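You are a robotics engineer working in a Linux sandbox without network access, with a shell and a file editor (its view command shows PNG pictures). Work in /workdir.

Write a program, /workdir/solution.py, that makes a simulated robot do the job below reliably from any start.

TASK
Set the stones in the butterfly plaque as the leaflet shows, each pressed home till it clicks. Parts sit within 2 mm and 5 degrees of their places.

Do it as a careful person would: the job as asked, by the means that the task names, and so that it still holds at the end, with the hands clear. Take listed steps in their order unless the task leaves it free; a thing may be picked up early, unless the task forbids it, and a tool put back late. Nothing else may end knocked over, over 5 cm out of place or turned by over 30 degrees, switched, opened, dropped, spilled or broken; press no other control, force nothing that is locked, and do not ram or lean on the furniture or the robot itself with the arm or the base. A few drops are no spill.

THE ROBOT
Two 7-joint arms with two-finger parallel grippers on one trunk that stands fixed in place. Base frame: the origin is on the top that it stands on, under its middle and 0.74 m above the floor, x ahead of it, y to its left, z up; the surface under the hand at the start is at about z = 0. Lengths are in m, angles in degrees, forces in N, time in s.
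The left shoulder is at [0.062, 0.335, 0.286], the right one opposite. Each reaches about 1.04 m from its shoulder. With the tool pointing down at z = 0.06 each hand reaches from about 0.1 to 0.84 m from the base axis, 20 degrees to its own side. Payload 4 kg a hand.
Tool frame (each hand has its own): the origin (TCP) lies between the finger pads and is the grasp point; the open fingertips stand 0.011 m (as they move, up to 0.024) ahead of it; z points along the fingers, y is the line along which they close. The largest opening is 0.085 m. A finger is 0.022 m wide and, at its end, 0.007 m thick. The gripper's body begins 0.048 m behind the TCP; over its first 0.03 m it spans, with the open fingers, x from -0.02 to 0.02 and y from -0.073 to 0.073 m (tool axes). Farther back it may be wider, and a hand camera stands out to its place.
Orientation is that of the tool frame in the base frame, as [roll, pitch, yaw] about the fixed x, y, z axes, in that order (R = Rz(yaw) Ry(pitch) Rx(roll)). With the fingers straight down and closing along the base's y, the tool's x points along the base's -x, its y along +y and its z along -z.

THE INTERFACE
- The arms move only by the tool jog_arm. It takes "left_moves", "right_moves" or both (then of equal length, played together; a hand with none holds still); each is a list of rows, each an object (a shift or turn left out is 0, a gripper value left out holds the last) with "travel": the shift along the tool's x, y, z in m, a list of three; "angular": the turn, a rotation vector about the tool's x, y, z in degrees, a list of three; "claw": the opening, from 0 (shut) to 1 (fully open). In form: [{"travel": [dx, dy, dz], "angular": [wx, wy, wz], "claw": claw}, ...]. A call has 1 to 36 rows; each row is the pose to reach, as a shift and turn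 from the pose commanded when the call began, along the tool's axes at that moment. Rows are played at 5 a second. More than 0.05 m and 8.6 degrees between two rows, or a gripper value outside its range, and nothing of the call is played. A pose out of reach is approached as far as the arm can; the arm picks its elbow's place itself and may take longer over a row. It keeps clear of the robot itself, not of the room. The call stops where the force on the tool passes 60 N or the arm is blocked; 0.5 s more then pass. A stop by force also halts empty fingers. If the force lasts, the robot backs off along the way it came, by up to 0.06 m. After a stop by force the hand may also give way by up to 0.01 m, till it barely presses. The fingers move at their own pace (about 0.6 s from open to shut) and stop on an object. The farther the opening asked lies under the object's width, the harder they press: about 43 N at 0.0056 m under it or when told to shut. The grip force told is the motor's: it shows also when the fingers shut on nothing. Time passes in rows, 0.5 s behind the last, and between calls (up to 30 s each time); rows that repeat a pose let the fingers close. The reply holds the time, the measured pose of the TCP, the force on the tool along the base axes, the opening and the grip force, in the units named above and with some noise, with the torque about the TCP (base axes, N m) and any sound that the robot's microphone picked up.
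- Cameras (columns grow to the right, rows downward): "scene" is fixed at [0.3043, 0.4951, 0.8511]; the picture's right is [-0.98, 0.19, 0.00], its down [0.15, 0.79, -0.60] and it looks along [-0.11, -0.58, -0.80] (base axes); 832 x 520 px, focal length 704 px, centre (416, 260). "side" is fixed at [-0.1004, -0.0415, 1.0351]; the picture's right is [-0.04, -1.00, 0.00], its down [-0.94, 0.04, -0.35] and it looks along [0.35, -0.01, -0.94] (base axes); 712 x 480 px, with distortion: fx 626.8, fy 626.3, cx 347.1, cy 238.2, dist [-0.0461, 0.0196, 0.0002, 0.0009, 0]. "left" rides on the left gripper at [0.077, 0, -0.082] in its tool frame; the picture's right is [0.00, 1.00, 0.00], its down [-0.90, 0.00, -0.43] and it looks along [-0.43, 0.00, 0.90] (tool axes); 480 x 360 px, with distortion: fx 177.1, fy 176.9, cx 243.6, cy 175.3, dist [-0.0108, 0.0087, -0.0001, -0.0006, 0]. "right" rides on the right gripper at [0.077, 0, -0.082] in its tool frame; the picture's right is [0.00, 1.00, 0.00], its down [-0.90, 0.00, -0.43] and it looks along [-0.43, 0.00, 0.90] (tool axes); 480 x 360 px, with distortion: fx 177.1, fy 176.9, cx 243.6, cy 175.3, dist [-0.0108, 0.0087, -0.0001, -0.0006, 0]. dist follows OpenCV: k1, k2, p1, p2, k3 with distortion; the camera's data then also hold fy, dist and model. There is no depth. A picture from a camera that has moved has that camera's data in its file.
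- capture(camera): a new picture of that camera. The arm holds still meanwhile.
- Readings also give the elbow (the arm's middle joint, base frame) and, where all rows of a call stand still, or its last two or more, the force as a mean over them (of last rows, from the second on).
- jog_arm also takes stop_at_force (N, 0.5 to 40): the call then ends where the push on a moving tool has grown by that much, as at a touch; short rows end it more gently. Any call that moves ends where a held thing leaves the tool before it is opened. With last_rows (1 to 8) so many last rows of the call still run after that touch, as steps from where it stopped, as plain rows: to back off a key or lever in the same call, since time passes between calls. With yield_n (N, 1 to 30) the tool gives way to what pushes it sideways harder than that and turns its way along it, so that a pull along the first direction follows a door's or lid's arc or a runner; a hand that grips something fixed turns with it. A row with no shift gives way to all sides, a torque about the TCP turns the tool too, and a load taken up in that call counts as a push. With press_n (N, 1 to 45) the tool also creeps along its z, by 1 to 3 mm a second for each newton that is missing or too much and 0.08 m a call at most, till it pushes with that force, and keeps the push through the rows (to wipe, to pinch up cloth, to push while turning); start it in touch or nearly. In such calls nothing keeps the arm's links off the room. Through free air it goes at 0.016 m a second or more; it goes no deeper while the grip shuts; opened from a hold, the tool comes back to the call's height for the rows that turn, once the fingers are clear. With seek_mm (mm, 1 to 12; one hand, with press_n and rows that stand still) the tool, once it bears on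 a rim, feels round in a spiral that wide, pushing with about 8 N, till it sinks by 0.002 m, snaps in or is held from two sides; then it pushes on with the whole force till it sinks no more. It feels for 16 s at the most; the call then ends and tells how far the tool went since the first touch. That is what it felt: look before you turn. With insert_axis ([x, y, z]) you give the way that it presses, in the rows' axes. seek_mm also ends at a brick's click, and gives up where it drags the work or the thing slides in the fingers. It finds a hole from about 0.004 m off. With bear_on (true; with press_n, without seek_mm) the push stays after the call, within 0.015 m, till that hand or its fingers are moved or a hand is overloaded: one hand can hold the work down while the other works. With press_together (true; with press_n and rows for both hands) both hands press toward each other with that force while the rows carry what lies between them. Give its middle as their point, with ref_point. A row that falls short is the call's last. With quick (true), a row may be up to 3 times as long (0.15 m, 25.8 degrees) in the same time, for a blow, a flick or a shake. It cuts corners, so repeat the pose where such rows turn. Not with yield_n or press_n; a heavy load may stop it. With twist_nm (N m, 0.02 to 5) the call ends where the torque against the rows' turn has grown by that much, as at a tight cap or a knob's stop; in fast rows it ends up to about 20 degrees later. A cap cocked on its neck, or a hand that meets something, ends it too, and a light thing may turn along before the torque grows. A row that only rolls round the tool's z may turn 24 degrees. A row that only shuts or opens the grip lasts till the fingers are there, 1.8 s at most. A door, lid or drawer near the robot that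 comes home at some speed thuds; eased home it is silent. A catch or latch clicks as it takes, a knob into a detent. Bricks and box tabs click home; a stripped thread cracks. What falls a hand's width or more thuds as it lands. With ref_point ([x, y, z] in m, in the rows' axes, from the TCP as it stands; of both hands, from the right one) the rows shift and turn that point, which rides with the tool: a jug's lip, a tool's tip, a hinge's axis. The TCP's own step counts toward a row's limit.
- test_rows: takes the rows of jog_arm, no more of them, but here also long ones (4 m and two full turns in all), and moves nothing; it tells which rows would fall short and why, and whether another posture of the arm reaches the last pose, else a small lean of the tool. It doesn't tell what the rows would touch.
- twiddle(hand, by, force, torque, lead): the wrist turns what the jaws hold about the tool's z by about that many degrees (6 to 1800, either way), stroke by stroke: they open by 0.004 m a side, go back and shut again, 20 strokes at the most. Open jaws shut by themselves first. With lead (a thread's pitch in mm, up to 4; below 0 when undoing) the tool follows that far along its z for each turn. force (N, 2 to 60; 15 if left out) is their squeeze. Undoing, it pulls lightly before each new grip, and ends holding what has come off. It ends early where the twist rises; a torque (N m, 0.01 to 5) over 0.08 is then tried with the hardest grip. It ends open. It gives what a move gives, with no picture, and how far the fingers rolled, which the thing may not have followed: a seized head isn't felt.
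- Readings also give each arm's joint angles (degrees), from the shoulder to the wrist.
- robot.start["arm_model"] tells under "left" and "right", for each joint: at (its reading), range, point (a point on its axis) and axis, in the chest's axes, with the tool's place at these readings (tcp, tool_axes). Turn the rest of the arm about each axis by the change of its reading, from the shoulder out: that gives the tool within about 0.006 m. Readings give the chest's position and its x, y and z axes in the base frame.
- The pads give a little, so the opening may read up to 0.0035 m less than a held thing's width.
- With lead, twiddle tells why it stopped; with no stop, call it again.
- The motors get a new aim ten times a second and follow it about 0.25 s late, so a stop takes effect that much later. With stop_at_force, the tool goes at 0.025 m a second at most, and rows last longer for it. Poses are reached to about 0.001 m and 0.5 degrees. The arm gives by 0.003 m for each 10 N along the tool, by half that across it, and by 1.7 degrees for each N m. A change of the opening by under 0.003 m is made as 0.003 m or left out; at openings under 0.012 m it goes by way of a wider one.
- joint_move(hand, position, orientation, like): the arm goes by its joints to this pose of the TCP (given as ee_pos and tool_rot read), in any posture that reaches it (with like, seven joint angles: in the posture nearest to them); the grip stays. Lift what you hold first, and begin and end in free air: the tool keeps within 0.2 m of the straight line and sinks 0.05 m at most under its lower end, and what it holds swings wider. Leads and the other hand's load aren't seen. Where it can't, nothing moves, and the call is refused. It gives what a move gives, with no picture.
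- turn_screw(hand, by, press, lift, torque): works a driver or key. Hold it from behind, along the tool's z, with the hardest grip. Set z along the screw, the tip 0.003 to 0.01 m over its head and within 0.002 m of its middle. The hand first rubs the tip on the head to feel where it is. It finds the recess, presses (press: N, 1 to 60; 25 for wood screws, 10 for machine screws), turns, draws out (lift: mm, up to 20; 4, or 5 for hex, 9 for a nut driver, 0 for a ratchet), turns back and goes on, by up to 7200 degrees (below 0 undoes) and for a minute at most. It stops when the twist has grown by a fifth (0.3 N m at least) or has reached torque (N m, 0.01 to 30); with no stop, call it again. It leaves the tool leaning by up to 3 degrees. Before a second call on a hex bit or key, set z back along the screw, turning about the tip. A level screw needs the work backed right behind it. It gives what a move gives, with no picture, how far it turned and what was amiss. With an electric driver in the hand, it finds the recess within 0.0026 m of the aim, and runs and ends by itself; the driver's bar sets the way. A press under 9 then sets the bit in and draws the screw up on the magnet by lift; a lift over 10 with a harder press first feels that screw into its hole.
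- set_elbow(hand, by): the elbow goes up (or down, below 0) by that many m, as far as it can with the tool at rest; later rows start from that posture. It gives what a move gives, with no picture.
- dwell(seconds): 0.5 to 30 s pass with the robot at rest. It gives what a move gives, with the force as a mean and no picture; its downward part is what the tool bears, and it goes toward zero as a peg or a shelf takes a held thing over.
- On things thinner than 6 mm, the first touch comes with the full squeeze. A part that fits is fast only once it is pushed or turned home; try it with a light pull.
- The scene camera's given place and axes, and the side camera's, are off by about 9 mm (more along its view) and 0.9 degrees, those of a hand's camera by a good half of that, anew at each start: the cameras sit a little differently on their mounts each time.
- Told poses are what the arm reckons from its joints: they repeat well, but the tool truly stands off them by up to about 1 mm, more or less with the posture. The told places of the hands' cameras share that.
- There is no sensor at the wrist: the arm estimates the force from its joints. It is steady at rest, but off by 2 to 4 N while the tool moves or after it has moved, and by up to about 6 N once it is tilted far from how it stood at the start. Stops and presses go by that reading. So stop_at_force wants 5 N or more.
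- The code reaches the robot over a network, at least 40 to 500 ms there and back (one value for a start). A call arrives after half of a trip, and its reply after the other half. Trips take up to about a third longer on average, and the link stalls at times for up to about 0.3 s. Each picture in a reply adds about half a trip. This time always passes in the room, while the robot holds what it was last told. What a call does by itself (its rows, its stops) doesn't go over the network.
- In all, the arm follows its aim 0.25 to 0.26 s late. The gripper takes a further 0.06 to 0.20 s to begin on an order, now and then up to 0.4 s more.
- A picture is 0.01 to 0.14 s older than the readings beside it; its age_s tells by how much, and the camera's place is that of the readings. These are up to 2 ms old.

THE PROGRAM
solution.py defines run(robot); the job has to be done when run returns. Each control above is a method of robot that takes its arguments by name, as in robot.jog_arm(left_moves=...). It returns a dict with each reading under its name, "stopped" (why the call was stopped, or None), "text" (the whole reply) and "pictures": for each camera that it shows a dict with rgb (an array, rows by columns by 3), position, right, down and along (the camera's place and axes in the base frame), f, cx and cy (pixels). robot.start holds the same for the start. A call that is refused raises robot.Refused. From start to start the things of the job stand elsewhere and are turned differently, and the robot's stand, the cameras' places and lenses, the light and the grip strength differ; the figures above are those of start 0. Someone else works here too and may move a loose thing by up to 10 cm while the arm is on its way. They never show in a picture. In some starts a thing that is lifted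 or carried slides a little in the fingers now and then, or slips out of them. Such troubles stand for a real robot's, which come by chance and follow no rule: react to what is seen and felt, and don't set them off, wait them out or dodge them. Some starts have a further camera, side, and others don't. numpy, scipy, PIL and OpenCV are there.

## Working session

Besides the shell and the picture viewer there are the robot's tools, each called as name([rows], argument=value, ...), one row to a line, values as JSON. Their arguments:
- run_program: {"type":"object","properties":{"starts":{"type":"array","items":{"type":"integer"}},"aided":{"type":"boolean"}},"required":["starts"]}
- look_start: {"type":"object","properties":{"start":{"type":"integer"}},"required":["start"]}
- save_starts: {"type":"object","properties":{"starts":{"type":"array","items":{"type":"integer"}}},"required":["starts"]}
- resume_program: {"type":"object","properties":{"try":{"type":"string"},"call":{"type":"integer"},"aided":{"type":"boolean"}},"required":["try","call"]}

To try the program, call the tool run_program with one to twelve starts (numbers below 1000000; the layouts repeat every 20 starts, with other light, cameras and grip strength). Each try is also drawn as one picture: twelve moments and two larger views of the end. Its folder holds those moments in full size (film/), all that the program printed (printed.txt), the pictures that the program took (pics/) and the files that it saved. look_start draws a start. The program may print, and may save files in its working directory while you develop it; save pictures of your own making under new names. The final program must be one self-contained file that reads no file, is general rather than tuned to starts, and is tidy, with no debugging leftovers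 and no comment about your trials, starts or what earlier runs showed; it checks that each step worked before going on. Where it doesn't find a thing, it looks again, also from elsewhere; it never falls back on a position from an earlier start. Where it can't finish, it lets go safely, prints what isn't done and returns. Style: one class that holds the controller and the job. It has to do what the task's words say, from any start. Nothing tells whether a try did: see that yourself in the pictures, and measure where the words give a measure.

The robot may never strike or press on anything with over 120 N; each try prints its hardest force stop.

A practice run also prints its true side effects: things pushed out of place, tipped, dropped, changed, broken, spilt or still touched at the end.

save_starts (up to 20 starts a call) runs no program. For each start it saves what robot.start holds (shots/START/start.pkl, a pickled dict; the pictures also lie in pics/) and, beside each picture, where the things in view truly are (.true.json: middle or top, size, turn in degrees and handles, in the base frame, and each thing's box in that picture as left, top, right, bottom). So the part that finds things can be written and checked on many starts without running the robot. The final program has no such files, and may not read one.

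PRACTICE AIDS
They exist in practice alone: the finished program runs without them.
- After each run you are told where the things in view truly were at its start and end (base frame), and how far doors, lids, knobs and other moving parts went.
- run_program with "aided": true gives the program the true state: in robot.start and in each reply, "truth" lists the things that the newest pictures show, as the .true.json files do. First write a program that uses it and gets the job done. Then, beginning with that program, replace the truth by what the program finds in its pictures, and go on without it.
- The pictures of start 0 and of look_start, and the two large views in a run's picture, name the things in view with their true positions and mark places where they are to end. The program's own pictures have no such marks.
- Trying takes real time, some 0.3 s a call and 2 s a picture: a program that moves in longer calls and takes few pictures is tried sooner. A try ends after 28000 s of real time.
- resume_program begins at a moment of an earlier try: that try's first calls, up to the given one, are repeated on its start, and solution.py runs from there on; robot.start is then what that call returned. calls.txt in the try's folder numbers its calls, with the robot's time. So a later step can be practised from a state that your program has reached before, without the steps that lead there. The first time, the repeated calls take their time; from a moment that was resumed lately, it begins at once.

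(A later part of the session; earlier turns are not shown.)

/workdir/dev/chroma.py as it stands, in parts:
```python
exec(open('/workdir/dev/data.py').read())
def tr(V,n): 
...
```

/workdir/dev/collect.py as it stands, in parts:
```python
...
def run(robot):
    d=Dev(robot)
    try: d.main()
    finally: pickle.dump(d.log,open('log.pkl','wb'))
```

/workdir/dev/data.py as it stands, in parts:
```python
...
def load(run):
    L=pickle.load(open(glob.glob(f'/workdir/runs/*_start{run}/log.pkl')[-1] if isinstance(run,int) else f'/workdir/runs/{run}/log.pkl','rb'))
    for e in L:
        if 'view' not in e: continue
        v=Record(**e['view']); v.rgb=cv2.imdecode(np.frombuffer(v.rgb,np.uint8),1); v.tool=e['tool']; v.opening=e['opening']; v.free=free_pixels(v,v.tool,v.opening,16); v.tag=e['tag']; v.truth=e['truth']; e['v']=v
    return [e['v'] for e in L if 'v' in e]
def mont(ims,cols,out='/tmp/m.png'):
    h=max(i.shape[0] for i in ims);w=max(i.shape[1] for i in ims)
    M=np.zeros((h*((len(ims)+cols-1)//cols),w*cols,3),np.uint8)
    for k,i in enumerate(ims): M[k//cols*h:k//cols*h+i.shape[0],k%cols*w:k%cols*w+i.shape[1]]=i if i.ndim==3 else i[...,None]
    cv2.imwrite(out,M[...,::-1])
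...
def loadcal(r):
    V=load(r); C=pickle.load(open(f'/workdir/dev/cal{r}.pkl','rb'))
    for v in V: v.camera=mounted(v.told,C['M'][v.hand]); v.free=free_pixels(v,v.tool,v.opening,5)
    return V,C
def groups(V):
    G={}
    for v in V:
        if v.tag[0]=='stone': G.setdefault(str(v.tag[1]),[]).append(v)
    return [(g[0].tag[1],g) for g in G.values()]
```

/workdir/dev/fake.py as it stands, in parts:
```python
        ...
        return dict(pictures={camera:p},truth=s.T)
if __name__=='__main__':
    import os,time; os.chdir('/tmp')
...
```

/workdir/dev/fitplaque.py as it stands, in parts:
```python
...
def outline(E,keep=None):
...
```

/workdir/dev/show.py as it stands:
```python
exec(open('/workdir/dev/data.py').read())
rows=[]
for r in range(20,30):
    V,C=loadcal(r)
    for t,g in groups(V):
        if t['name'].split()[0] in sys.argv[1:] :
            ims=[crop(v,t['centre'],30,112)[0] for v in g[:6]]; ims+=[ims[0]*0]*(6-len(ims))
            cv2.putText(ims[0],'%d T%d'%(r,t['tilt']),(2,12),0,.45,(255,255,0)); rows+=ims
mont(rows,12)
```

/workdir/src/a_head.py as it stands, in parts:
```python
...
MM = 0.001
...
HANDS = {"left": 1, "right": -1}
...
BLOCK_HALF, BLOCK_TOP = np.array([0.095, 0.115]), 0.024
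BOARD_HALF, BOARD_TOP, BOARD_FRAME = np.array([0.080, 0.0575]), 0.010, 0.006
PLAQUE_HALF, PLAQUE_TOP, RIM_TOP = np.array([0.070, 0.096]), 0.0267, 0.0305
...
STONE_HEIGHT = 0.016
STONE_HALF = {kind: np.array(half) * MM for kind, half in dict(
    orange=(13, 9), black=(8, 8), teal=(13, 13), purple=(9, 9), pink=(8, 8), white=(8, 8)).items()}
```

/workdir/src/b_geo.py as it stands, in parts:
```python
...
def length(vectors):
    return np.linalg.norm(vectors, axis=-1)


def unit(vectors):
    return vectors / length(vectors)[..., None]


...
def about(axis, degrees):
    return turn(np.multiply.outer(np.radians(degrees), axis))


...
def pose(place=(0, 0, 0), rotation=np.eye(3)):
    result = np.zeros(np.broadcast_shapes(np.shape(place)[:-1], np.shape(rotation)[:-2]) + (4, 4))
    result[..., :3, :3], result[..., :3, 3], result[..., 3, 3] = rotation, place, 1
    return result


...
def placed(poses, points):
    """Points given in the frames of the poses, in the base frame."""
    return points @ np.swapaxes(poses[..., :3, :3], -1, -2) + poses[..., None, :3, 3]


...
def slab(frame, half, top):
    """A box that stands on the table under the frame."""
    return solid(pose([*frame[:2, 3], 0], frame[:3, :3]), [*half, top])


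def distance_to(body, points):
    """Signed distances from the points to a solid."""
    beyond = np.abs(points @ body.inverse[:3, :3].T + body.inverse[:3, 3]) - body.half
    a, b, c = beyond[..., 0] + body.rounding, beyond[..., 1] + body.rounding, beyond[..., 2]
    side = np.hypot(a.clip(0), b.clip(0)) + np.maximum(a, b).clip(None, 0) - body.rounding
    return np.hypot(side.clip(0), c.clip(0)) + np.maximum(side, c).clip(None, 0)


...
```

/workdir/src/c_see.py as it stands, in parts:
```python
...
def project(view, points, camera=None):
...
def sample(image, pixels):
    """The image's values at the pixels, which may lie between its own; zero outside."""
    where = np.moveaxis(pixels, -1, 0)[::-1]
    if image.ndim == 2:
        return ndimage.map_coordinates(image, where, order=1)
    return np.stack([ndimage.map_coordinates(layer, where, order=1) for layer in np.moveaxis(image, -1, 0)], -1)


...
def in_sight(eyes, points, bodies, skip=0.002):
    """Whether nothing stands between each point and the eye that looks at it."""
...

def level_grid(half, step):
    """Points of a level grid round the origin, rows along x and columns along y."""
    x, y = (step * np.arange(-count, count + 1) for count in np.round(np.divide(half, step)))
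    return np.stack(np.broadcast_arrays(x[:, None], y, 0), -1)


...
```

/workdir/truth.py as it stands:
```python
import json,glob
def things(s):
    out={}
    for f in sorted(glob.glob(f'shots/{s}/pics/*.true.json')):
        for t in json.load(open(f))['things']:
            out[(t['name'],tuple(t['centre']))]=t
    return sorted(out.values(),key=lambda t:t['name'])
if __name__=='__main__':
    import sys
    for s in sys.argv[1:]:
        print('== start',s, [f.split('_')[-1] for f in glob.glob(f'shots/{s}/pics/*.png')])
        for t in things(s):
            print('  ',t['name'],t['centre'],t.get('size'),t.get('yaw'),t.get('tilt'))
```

View /tmp/m1.png

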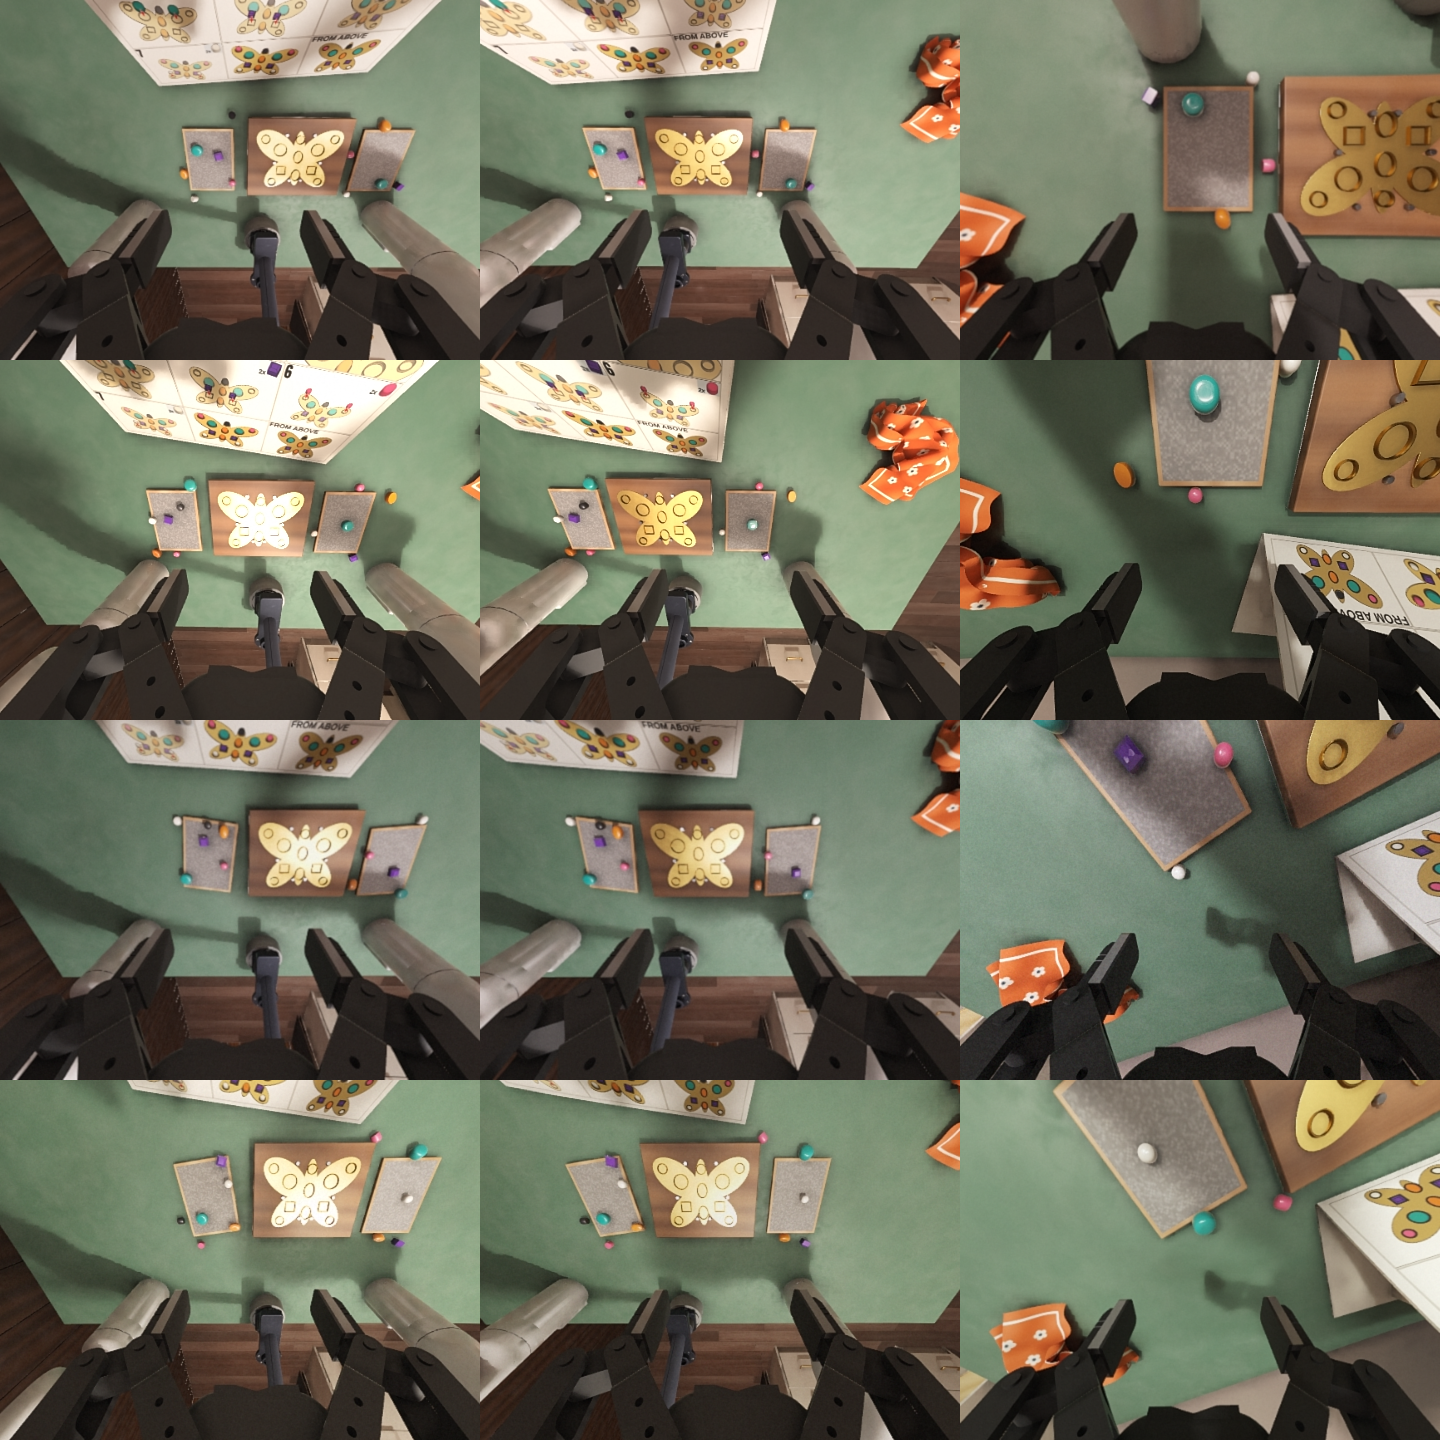

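View /tmp/m.png

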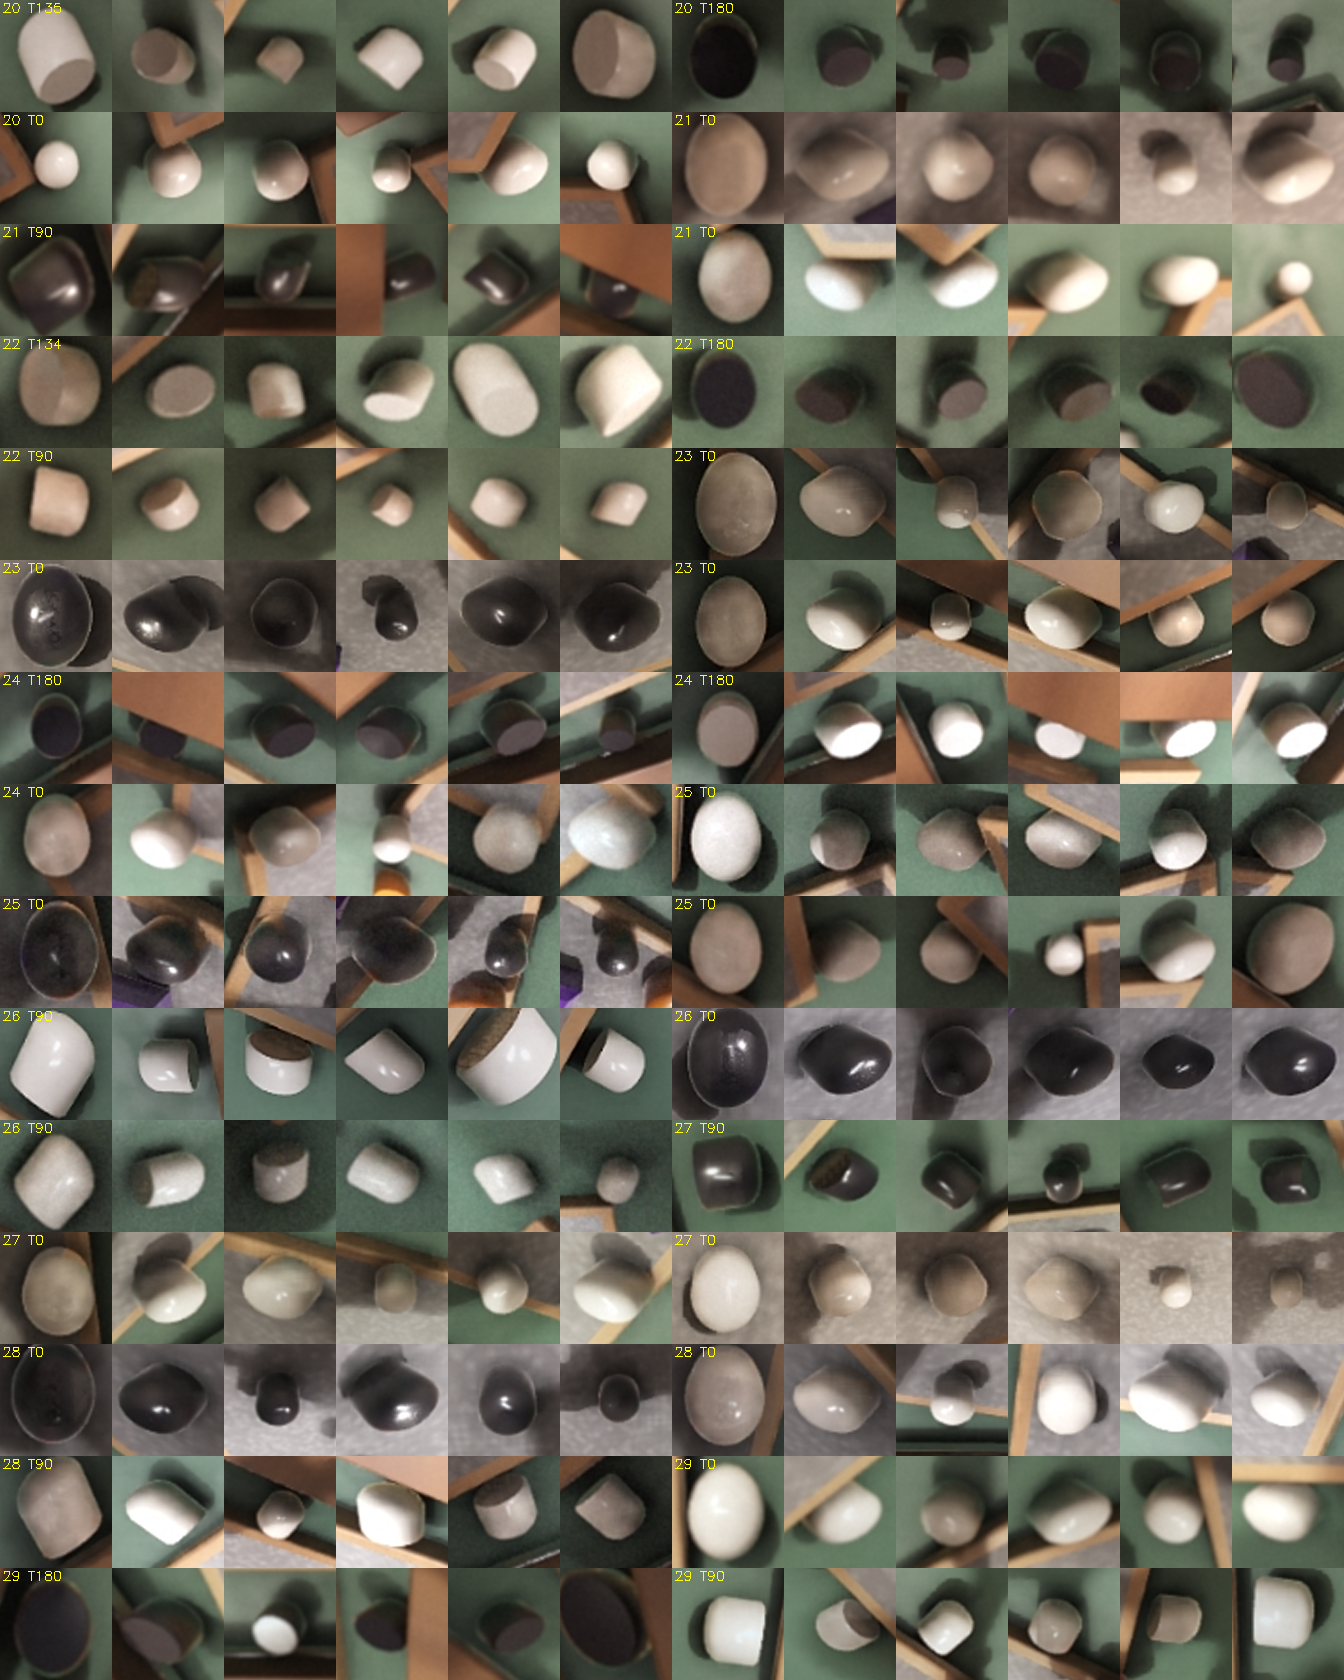

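```bash
cd /workdir && python3 - <<'E'
from truth import things
import collections
D=collections.defaultdict(list)
for s in range(20):
    for t in things(s):
        if t['name'].endswith('stone'): D[t['name'].split()[0]].append((t['tilt'],round(t['centre'][2]*1e3)))
for k,v in D.items(): print(k,sorted(collections.Counter(v).items()))
E
python3 dev/show.py purple orange; cp /tmp/m.png /tmp/m1.png; python3 dev/show.py teal pink
```

```text
black [((0, 8), 2), ((0, 18), 8), ((90, 8), 6), ((180, 8), 4)]
orange [((0, 8), 2), ((0, 18), 20), ((28, 11), 1), ((35, 11), 1), ((37, 13), 1), ((39, 12), 1), ((90, 9), 6), ((135, 9), 2), ((180, 8), 6)]
pink [((0, 8), 7), ((0, 18), 21), ((90, 8), 9), ((134, 8), 1), ((180, 8), 2)]
purple [((0, 8), 3), ((0, 18), 27), ((34, 13), 1), ((35, 13), 1), ((36, 11), 1), ((43, 13), 1), ((90, 9), 5), ((180, 8), 1)]
teal [((0, 18), 27), ((29, 13), 1), ((30, 13), 1), ((34, 13), 2), ((36, 13), 6), ((37, 13), 1), ((40, 14), 1), ((180, 8), 1)]
white [((0, 8), 11), ((0, 18), 12), ((90, 8), 13), ((134, 8), 1), ((135, 8), 1), ((180, 8), 2)]
```

View /tmp/m1.png

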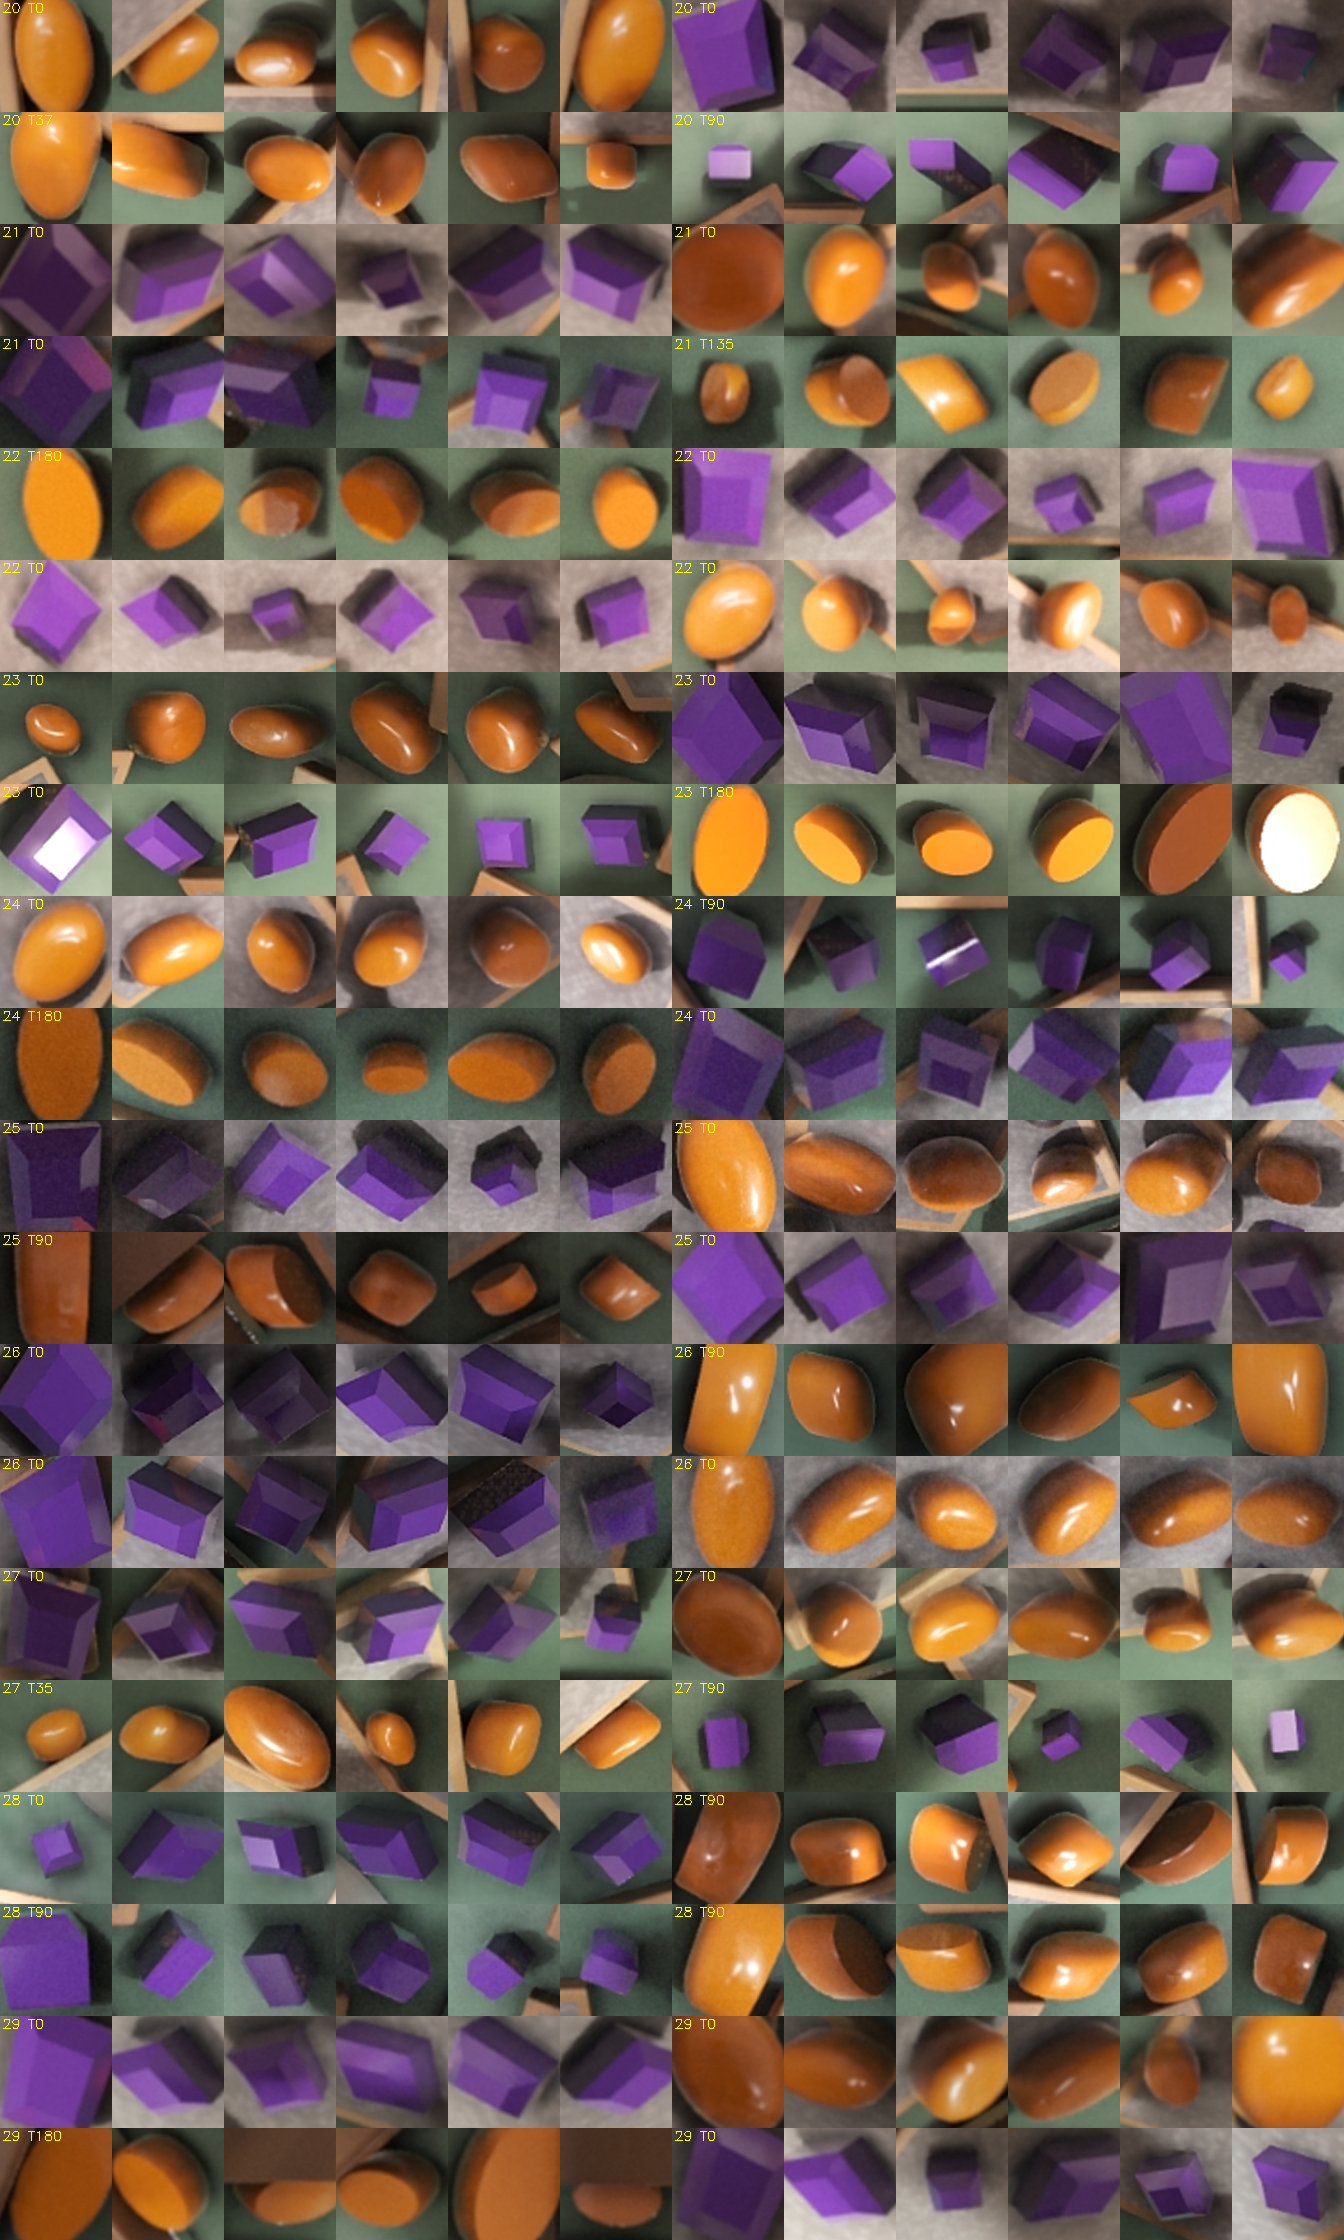

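```bash
cd /workdir && cat > src/c_stones.py <<'E'


# ---------------------------------------------------------------- stones in pictures

def stone_mesh(kind):
    """The corners and edges of a stone; each edge with its middle, its run and its two faces' normals."""
    ring = about(Z, np.arange(0, 360, 15))[:, :2, 0]
    if kind == "purple":
        ring = np.arctan(ring / np.abs(ring).max(axis=1, keepdims=True)) * 4 / np.pi
    wall, crown = (FACETED if kind == "purple" else DOMED)
    share, height = np.array([(0, 0)] + [(1, z) for z in np.linspace(0, wall, 5)] + crown + [(0, 16)]).T
    corners = np.dstack([share[:, None, None] * ring * STONE_HALF[kind],
                         np.repeat(height[:, None] * MM - STONE_HEIGHT / 2, len(ring), axis=1)])
    beside = np.roll(corners, -1, axis=1)
    faces = unit(np.cross(beside[1:] - corners[:-1], corners[1:] - beside[:-1]))
    level = np.stack([corners[1:-1], beside[1:-1], faces[:-1], faces[1:]])
    rising = np.stack([corners[:-1], corners[1:], faces, np.roll(faces, 1, axis=1)])
    edges = np.concatenate([level, rising], axis=1).reshape(4, -1, 3)
    first, last, one, other = edges[:, (edges[2] * edges[3]).sum(axis=-1) < 0.999]
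    return Record(corners=corners.reshape(-1, 3), middle=(first + last) / 2, run=last - first,
                  faces=np.stack([one, other]), sharp=(one * other).sum(axis=-1) < np.cos(np.radians(28)))


MESHES = {kind: stone_mesh(kind) for kind in STONE_HALF}


def depth_of(kind, rotations):
    """How far under its centre the lowest point of a stone lies that is turned so."""
    return -(rotations[..., 2, :] @ MESHES[kind].corners.T).min(axis=-1)


def likeness(kind, tints):
    """From 0 to 1, how much the tints look like that kind of stone."""
    hue = tints[..., :2] - GREY
    if kind in ("black", "white"):
        return (1.4 - length(hue) / 0.13).clip(0, 1)
    angle, least = STONE_HUES[kind]
    along, across = np.moveaxis(hue @ about(Z, angle)[:2, :2], -1, 0)
    return ((along - 1.5 * (np.abs(across) - 0.25 * along).clip(0) - least) / 0.2).clip(0, 1)


def edge_maps(view, kind, centre, blur):
    """The view round the centre, squared up to the line of sight, as maps of where edges run.

    There is a map for each of 32 ways that the stone's outline may face, and then one
    for each of 16 ways of an edge inside the outline.
    """
    eye = view.camera[:3, 3]
    ahead = unit(centre - eye)
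    right = unit(np.cross(view.camera[:3, 1], ahead))
    axes = np.stack([right, np.cross(ahead, right), ahead], axis=1)
    pixels = project(view, centre + level_grid([PATCH * GRAIN] * 2, GRAIN) @ axes.T).astype(np.float32)
    tint = cv2.remap(view.tint, pixels, None, cv2.INTER_CUBIC)
    coarseness = max(1.0, 1 / length(pixels[PATCH + 1, PATCH] - pixels[PATCH, PATCH]))

    def slopes(image, spread):
        smooth = cv2.GaussianBlur(image, None, spread)
        return np.array(np.gradient(smooth, axis=(0, 1))) * 2.5 * np.hypot(spread, 0.8 * coarseness)

    down, aside = slopes(tint * np.float32([T['cw'], T['cw'], 1]), T['sm'] * coarseness)
    doubled = ((down + 1j * aside) ** 2).sum(axis=-1)
    size, angle = np.sqrt(np.abs(doubled)).astype(np.float32), np.angle(doubled) / 2
    grid = np.dstack(np.meshgrid(*[np.arange(len(size))] * 2))
    step = np.dstack([np.sin(angle), np.cos(angle)])
    crest = np.all([size >= cv2.remap(size, (grid + side * step).astype(np.float32), None, cv2.INTER_LINEAR)
                    for side in (0.8, -0.8)], axis=0)
    strength = crest * size ** 2 / (size ** 2 + T['g0'] ** 2)
    ways = np.arange(16) * np.pi / 16
    lines = strength[..., None] * np.cos(angle[..., None] - ways) ** T['pw']
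    lines = np.tanh(T['gain'] * 2.5 * blur / GRAIN * cv2.GaussianBlur(lines.astype(np.float32), None, blur / GRAIN))
    like = likeness(kind, tint).astype(np.float32)
    leaving = -np.moveaxis(slopes(like, 2.5), 0, -1) @ [np.cos(ways), np.sin(ways)]
    strange = cv2.GaussianBlur(1 - like, None, 2.5)[..., None]
    maps = [lines * (1 + T['pol'] * side * leaving) - T['e0'] - T['str'] * (strange - side * leaving / 2).clip(0)
            for side in (1, -1)] + [T['cr'] * (lines - T['e1'])]
    seen = cv2.remap(view.free, pixels, None, cv2.INTER_LINEAR)[..., None] > 0.99
    return Record(eye=eye, axes=axes, distance=length(centre - eye),
                  maps=np.ascontiguousarray(np.concatenate(maps, axis=-1) * seen, np.float32).ravel())


def edge_scores(patch, kind, rotations, centres, shifts):
    """How well the stone's edges lie on those of a view, for each pose (rows) and further shift (columns)."""
    mesh = MESHES[kind]
    local = patch.axes.T @ rotations
    middle = (centres - patch.eye) @ patch.axes
    sight = unit(mesh.middle + middle[:, None] @ local)
    low, high = np.sort(-(mesh.faces[:, None] * sight).sum(axis=-1), axis=0)
    weight = np.where(low > 0, mesh.sharp * (5 * low - 0.5).clip(0, 1), high > 0)
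    shown = np.argsort(-weight, axis=1)[:, :(weight > 0).sum(axis=1).max()]
    weight, inner = np.take_along_axis(weight, shown, 1), np.take_along_axis(low, shown, 1) > 0

    def flat(points):
        return (points[..., 0] + 1j * points[..., 1]) * patch.distance / points[..., 2] / GRAIN

    points, runs = (part[shown] @ np.swapaxes(local, 1, 2) for part in (mesh.middle, mesh.run))
    spots = flat(middle[:, None] + points)
    normals = 1j * (flat(middle[:, None] + points + runs) - spots)
    normals *= np.sign((normals * np.conj(spots - flat(middle)[:, None])).real)
    way = np.round(np.angle(normals) * 16 / np.pi).astype(int) % 32
    moves = flat(middle.mean(axis=0) + shifts @ patch.axes) - flat(middle.mean(axis=0))

    def index(spots):
        return (48 * (np.round(spots.real) * (2 * PATCH + 1) + np.round(spots.imag))).astype(np.int32)

    cells = index(spots + PATCH * (1 + 1j)) + np.where(inner, 32 + way % 16, way).astype(np.int32)
    values = patch.maps.take(cells[..., None] + index(moves), mode="clip")
    weight = weight * np.abs(normals) * GRAIN / (np.pi * (STONE_HALF[kind].mean() + 0.009))
    return (weight[:, None].astype(np.float32) @ values)[:, 0]


def attitude(angles):
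    """The rotation of a stone that is rolled about its own axis, tipped, and turned on the table."""
    return about(Z, angles[..., 0]) @ about(Y, angles[..., 1]) @ about(Z, angles[..., 2])


def resting_poses(kind):
    """Rows of (turn, tip, roll, whether it is propped up) for the ways that a stone can lie."""
    period = {"purple": 90, "orange": 180}.get(kind, 1)
    flat_side = 90 * (kind == "orange")
    rows = [(yaw, tip, 0, 0) for tip in (0, 180) for yaw in range(0, period, 10)]
    rows += [(yaw, tip, flat_side, 0) for tip in (90, 135) for yaw in range(0, 360, 15)]
    rows += [(yaw, tip, roll, 1) for tip in (35, 60, 112, 150) for yaw in range(0, 360, 24)
             for roll in range(0, period, 30)]
    return np.array(rows, float)


def fit_stone(kind, guess, views, level_at, reach=0.008):
    """The pose in which a stone near the guess best explains the edges in the views.

    Its score tells how well it does so, and its lead by how much better than any quite other pose.
    """
    random = np.random.default_rng(0)
    rows = resting_poses(kind)
    patches = [edge_maps(view, kind, guess, T['b1'] * MM) for view in views]
    shifts = level_grid([reach] * 2, MM).reshape(-1, 3)
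    rotations, found = attitude(rows), []
    for level in set(level_at(guess + 2.5 * shifts)):
        centres = guess * [1, 1, 0] + np.outer(level + depth_of(kind, rotations), Z)
        scores = np.mean([edge_scores(patch, kind, rotations, centres, shifts) for patch in patches], axis=0)
        found += zip(scores.max(axis=1) - T['prop'] * rows[:, 3], rows, centres + shifts[scores.argmax(axis=1)],
                     [level] * len(rows))
    found.sort(key=lambda entry: -entry[0])
    middle = found[0][2]
    patches = [edge_maps(view, kind, middle, T['b2'] * MM) for view in views]
    near = np.array(list(product((-1, 0, 1), repeat=3))) * MM
    tried, fits = [], []
    for _, row, centre, level in found:
        if len(tried) == T['nt'] or length(centre - middle) > 0.008:
            continue
        if any(row[3] == other[3] and attitude(row)[:, 2] @ attitude(other)[:, 2] > 0.85 for other in tried):
            continue
        tried.append(row)
        for spread in (1, 0.7, 0.5, 0.35):
            trial = row + spread * random.normal(size=(24, 4)) * [9, 7 * row[3], 12 * row[3], 0]
            trial[0], trial[:, 1] = row, np.where(row[3], trial[:, 1].clip(20, 160), row[1])
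            rotations = attitude(trial)
            scores = np.mean([edge_scores(patch, kind, rotations, np.tile(centre, (24, 1)), spread * near)
                              for patch in patches], axis=0)
            afloat = centre[2] + spread * near[:, 2] - (level + depth_of(kind, rotations))[:, None]
            scores -= T['zp'] * (afloat / MM) ** 2 + T['prop'] * row[3]
            best, shift = np.unravel_index(scores.argmax(), scores.shape)
            row, centre = trial[best], centre + spread * near[shift]
        fits.append(Record(kind=kind, pose=pose(centre, attitude(row)), level=level, score=scores.max(), row=row))
    best = max(fits, key=lambda fit: fit.score)
    best.lead = best.score - max([fit.score for fit in fits if fit.pose[:3, 2] @ best.pose[:3, 2] < 0.85] + [0])
    best.fits = fits
    return best
E
python3 - <<'E'
s=open('/workdir/src/a_head.py').read()
s+='''DOMED = 11.0, [(0.93, 12.9), (0.72, 14.6), (0.38, 15.7)]
FACETED = 11.0, [(0.8, 13.5), (0.6, 16.0)]

# The pictures.  Tints are logarithms of red and of blue over green, and of the brightness, less the mat's.
GREY = np.array([0.21, 0.09])
STONE_HUES = dict(teal=(180, 0.28), purple=(62, 0.12), pink=(19, 0.15), orange=(-58, 0.36))
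PATCH, GRAIN = 96, MM / 3
T = dict(cw=1.5, sm=0.6, g0=0.08, pw=20, gain=1.2, pol=0.5, e0=0.2, e1=0.2, str=0.2, cr=0.7, b1=0.7, b2=0.45, prop=0.03, nt=8, zp=0.01)
'''
open('/workdir/src/a_head.py','w').write(s)
s=open('/workdir/src/c_see.py').read()
s=s.replace('''def level_grid(''','''def tints(rgb):
    red, green, blue = np.moveaxis(np.log(rgb.astype(np.float32) + 10), -1, 0)
    return np.stack([red - green, blue - green, (red + green + blue) / 3], -1)


def mat_tint(view, block):
    """The tint of the mat, which covers most of the table before and behind the block."""
    grid = level_grid((0.14, 0.145), 0.005).reshape(-1, 3)
    points = placed(block, grid[np.abs(grid[:, 0]) > BLOCK_HALF[0] + 0.012])
    pixels = project(view, points)
    seen = (sample(view.free, pixels) > 0.9) & in_sight(view.camera[:3, 3], points, [slab(block, BLOCK_HALF, RIM_TOP)])
    return np.median(sample(tints(view.rgb), pixels[seen]), axis=0)


def level_grid(''')
open('/workdir/src/c_see.py','w').write(s)
s=open('/workdir/dev/data.py').read()
s=s.replace("    return V,C\n","""    W={h:np.median([mat_tint(v,C['P']) for v in V if v.hand==h and v.tag[0]=='cal'],0) for h in HANDS}
    for v in V: v.tint=tints(v.rgb)-W[v.hand].astype(np.float32)
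    C['TB']=[pose([*t['centre'][:2],0],about(Z,t['yaw']+90)) for t in {round(t['centre'][1],1):t for v in V for t in v.truth if t['name']=='stone board'}.values()]
    return V,C
""")
s+='''
def draw(v,f,size=160,r=.022,col=(255,255,0),centre=None):
    c=f.pose[:3,3] if centre is None else centre; eye=v.camera[:3,3]; a=unit(c-eye); ri=unit(np.cross(v.camera[:3,1],a)); ax=np.stack([ri,np.cross(a,ri),a],1)
    g=np.linspace(-r,r,size); P=c+g[None,:,None]*ax[:,0]+g[:,None,None]*ax[:,1]
    im=cv2.remap(v.rgb,project(v,P).astype(np.float32),None,cv2.INTER_CUBIC); im=(255*(im/max(np.percentile(im,98),60)).clip(0,1)**.8).astype(np.uint8)
    m=MESHES[f.kind]; mid=placed(f.pose,m.middle); n=m.faces@f.pose[:3,:3].T; fr=(n*(eye-mid)).sum(-1)>0
    sh=(fr[0]!=fr[1])|(fr[0]&m.sharp); l=(mid[sh]-eye)@ax; u=(l[:,:2]/l[:,2:]*length(c-eye)/r+1)*(size-1)/2
    for p in u: cv2.circle(im,tuple(np.round(p*16).astype(int)),10,col,-1,cv2.LINE_AA,4)
    return im
'''
open('/workdir/dev/data.py','w').write(s)
E
cat > dev/mk_st.py <<'E'
# cut the stone groups out of the logs: dev/stones.pkl
exec(open('/workdir/dev/data.py').read())
out=[]
for r in map(int,sys.argv[1:]):
    V,C=loadcal(r)
    for t,g in groups(V):
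        if not any(length(np.subtract(u['centre'],t['centre']))<.002 for u in g[-1].truth): print('skip',r,t['name']); continue
        for v in g:
            v.white=tints(v.rgb)[0,0]-v.tint[0,0]; del v.tint, v.truth; v.free=v.free.astype(np.uint8)
        out.append((r,t,g,C['TB']))
pickle.dump(out,open('/workdir/dev/stones.pkl','wb'))
E
python3 dev/mk_st.py 20 21 22 23 24 25 26 27 28 29; ls -la dev/stones.pkl
cat > dev/t_fit.py <<'E'
exec(open('/workdir/dev/data.py').read())
import time,copy
from multiprocessing import Pool
cv2.setNumThreads(1)
S=pickle.load(open('/workdir/dev/stones.pkl','rb'))
def prep(g):
    g=[copy.copy(v) for v in g]
    for v in g: v.tint=tints(v.rgb)-v.white; v.free=v.free.astype(np.float32)
    return g
def one(a):
    i,sel,TT=a; T.update(TT)
    r,t,g,B=S[i]; g=prep([g[k] for k in sel if k<len(g)]); kind=t['name'].split()[0]
    lv=lambda p: np.where(np.min([distance_to(slab(b,BOARD_HALF,1),p) for b in B],0)<0,BOARD_TOP,0)
    guess=np.array(t['centre'])+np.random.default_rng(i).uniform(-1,1,3)*[.004,.004,.002]
    f=fit_stone(kind,guess,g,lv); f.err=(f.pose[:3,3]-t['centre'])*1e3; f.tilt=np.degrees(np.arccos(f.pose[2,2].clip(-1,1))); f.ok=abs(f.tilt-t['tilt'])<12 and length(f.err)<3.5
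    return f
def runall(sel,TT={},idx=None):
    idx=range(len(S)) if idx is None else idx
    with Pool(2) as p: return p.map(one,[(i,sel,TT) for i in idx])
def report(F,verbose=True):
    for i,f in enumerate(F):
        r,t,g,B=S[i]
        if verbose and (not f.ok or f.lead<.05): print(i,r,f.kind,'true',t['tilt'],'got %.0f'%f.tilt,f.err.round(1),'score %.2f lead %.2f'%(f.score,f.lead),'OK' if f.ok else 'BAD')
    L=np.array([f.lead*(1 if f.ok else -1) for f in F]); print('bad',sum(not f.ok for f in F),'lead pct',np.percentile(L,[0,5,10,25,50]).round(3),'score min/med',np.percentile([f.score for f in F],[0,50]).round(2),'err rms',np.sqrt(np.mean([f.err**2 for f in F if f.ok],0)))
if __name__=='__main__':
    t0=time.time(); F=runall([int(c) for c in sys.argv[1]]); report(F); print(time.time()-t0); pickle.dump(F,open('/tmp/F.pkl','wb'))
E
export OMP_NUM_THREADS=1 OPENBLAS_NUM_THREADS=1; python3 dev/t_fit.py 0123
```

```text
skip 25 pink round stone
-rw-r--r-- 1 agent agent 451946560 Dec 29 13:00 dev/stones.pkl
5 20 black true 180 got 0 [-0.6  0.5  2.6] score 0.34 lead 0.06 BAD
13 21 white true 0 got 180 [-0.5  0.5 -2.2] score 0.33 lead 0.00 BAD
16 21 black true 90 got 90 [-0.1  0.8  1.4] score 0.18 lead 0.04 OK
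19 21 pink true 0 got 0 [1.4 0.1 1.4] score 0.55 lead 0.02 OK
21 21 white true 0 got 180 [ 1.4  0.2 -1.7] score 0.26 lead 0.01 BAD
22 22 orange true 180 got 0 [1.4 1.1 2.6] score 0.51 lead 0.02 BAD
27 22 black true 180 got 0 [1.7 0.  2.6] score 0.25 lead 0.01 BAD
28 22 pink true 0 got 0 [1.8 0.1 1. ] score 0.39 lead 0.05 OK
32 22 orange true 0 got 20 [-0.9  0.3  2.3] score 0.39 lead 0.18 BAD
41 23 pink true 0 got 0 [0.3 0.6 1.5] score 0.48 lead 0.04 OK
47 24 pink true 0 got 22 [0.6 0.4 1.8] score 0.49 lead 0.11 BAD
51 24 white true 0 got 0 [0.5 0.5 1.2] score 0.40 lead 0.01 OK
63 25 white true 0 got 0 [0.1 0.5 1.5] score 0.49 lead 0.04 OK
80 27 white true 0 got 0 [-1.1 -0.7  1.6] score 0.38 lead 0.01 OK
96 28 pink true 0 got 0 [-0.5 -0.8  1.4] score 0.61 lead 0.03 OK
98 29 white true 0 got 180 [ 0.  -0.8 -2. ] score 0.50 lead 0.02 BAD
100 29 pink true 0 got 180 [ 0.  -0.5 -2. ] score 0.49 lead 0.00 BAD
108 29 teal true 180 got 180 [-0.2  1.4 -0.4] score 0.80 lead 0.05 OK
bad 9 lead pct [-0.18 -0.01  0.02  0.09  0.16] score min/med [0.18 0.56] err rms [0.8  0.81 0.94]
41.78919267654419
```

```bash
cd /workdir && cat > dev/t_show.py <<'E'
exec(open('/workdir/dev/t_fit.py').read().split("if __name__")[0])
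F=pickle.load(open('/tmp/F.pkl','rb')); ims=[]
for i in map(int,sys.argv[1:]):
    g=S[i][2]; row=[draw(v,F[i],200,.018) for v in g[:6]]; cv2.putText(row[0],'%d T%d/%d'%(i,S[i][1]['tilt'],F[i].tilt),(2,12),0,.45,(255,255,255)); ims+=row+[row[0]*0]*(6-len(row))
mont(ims,6)
E
python3 dev/t_show.py 5 22 32 47 98 66 67 108
```

```text
(no output)
```

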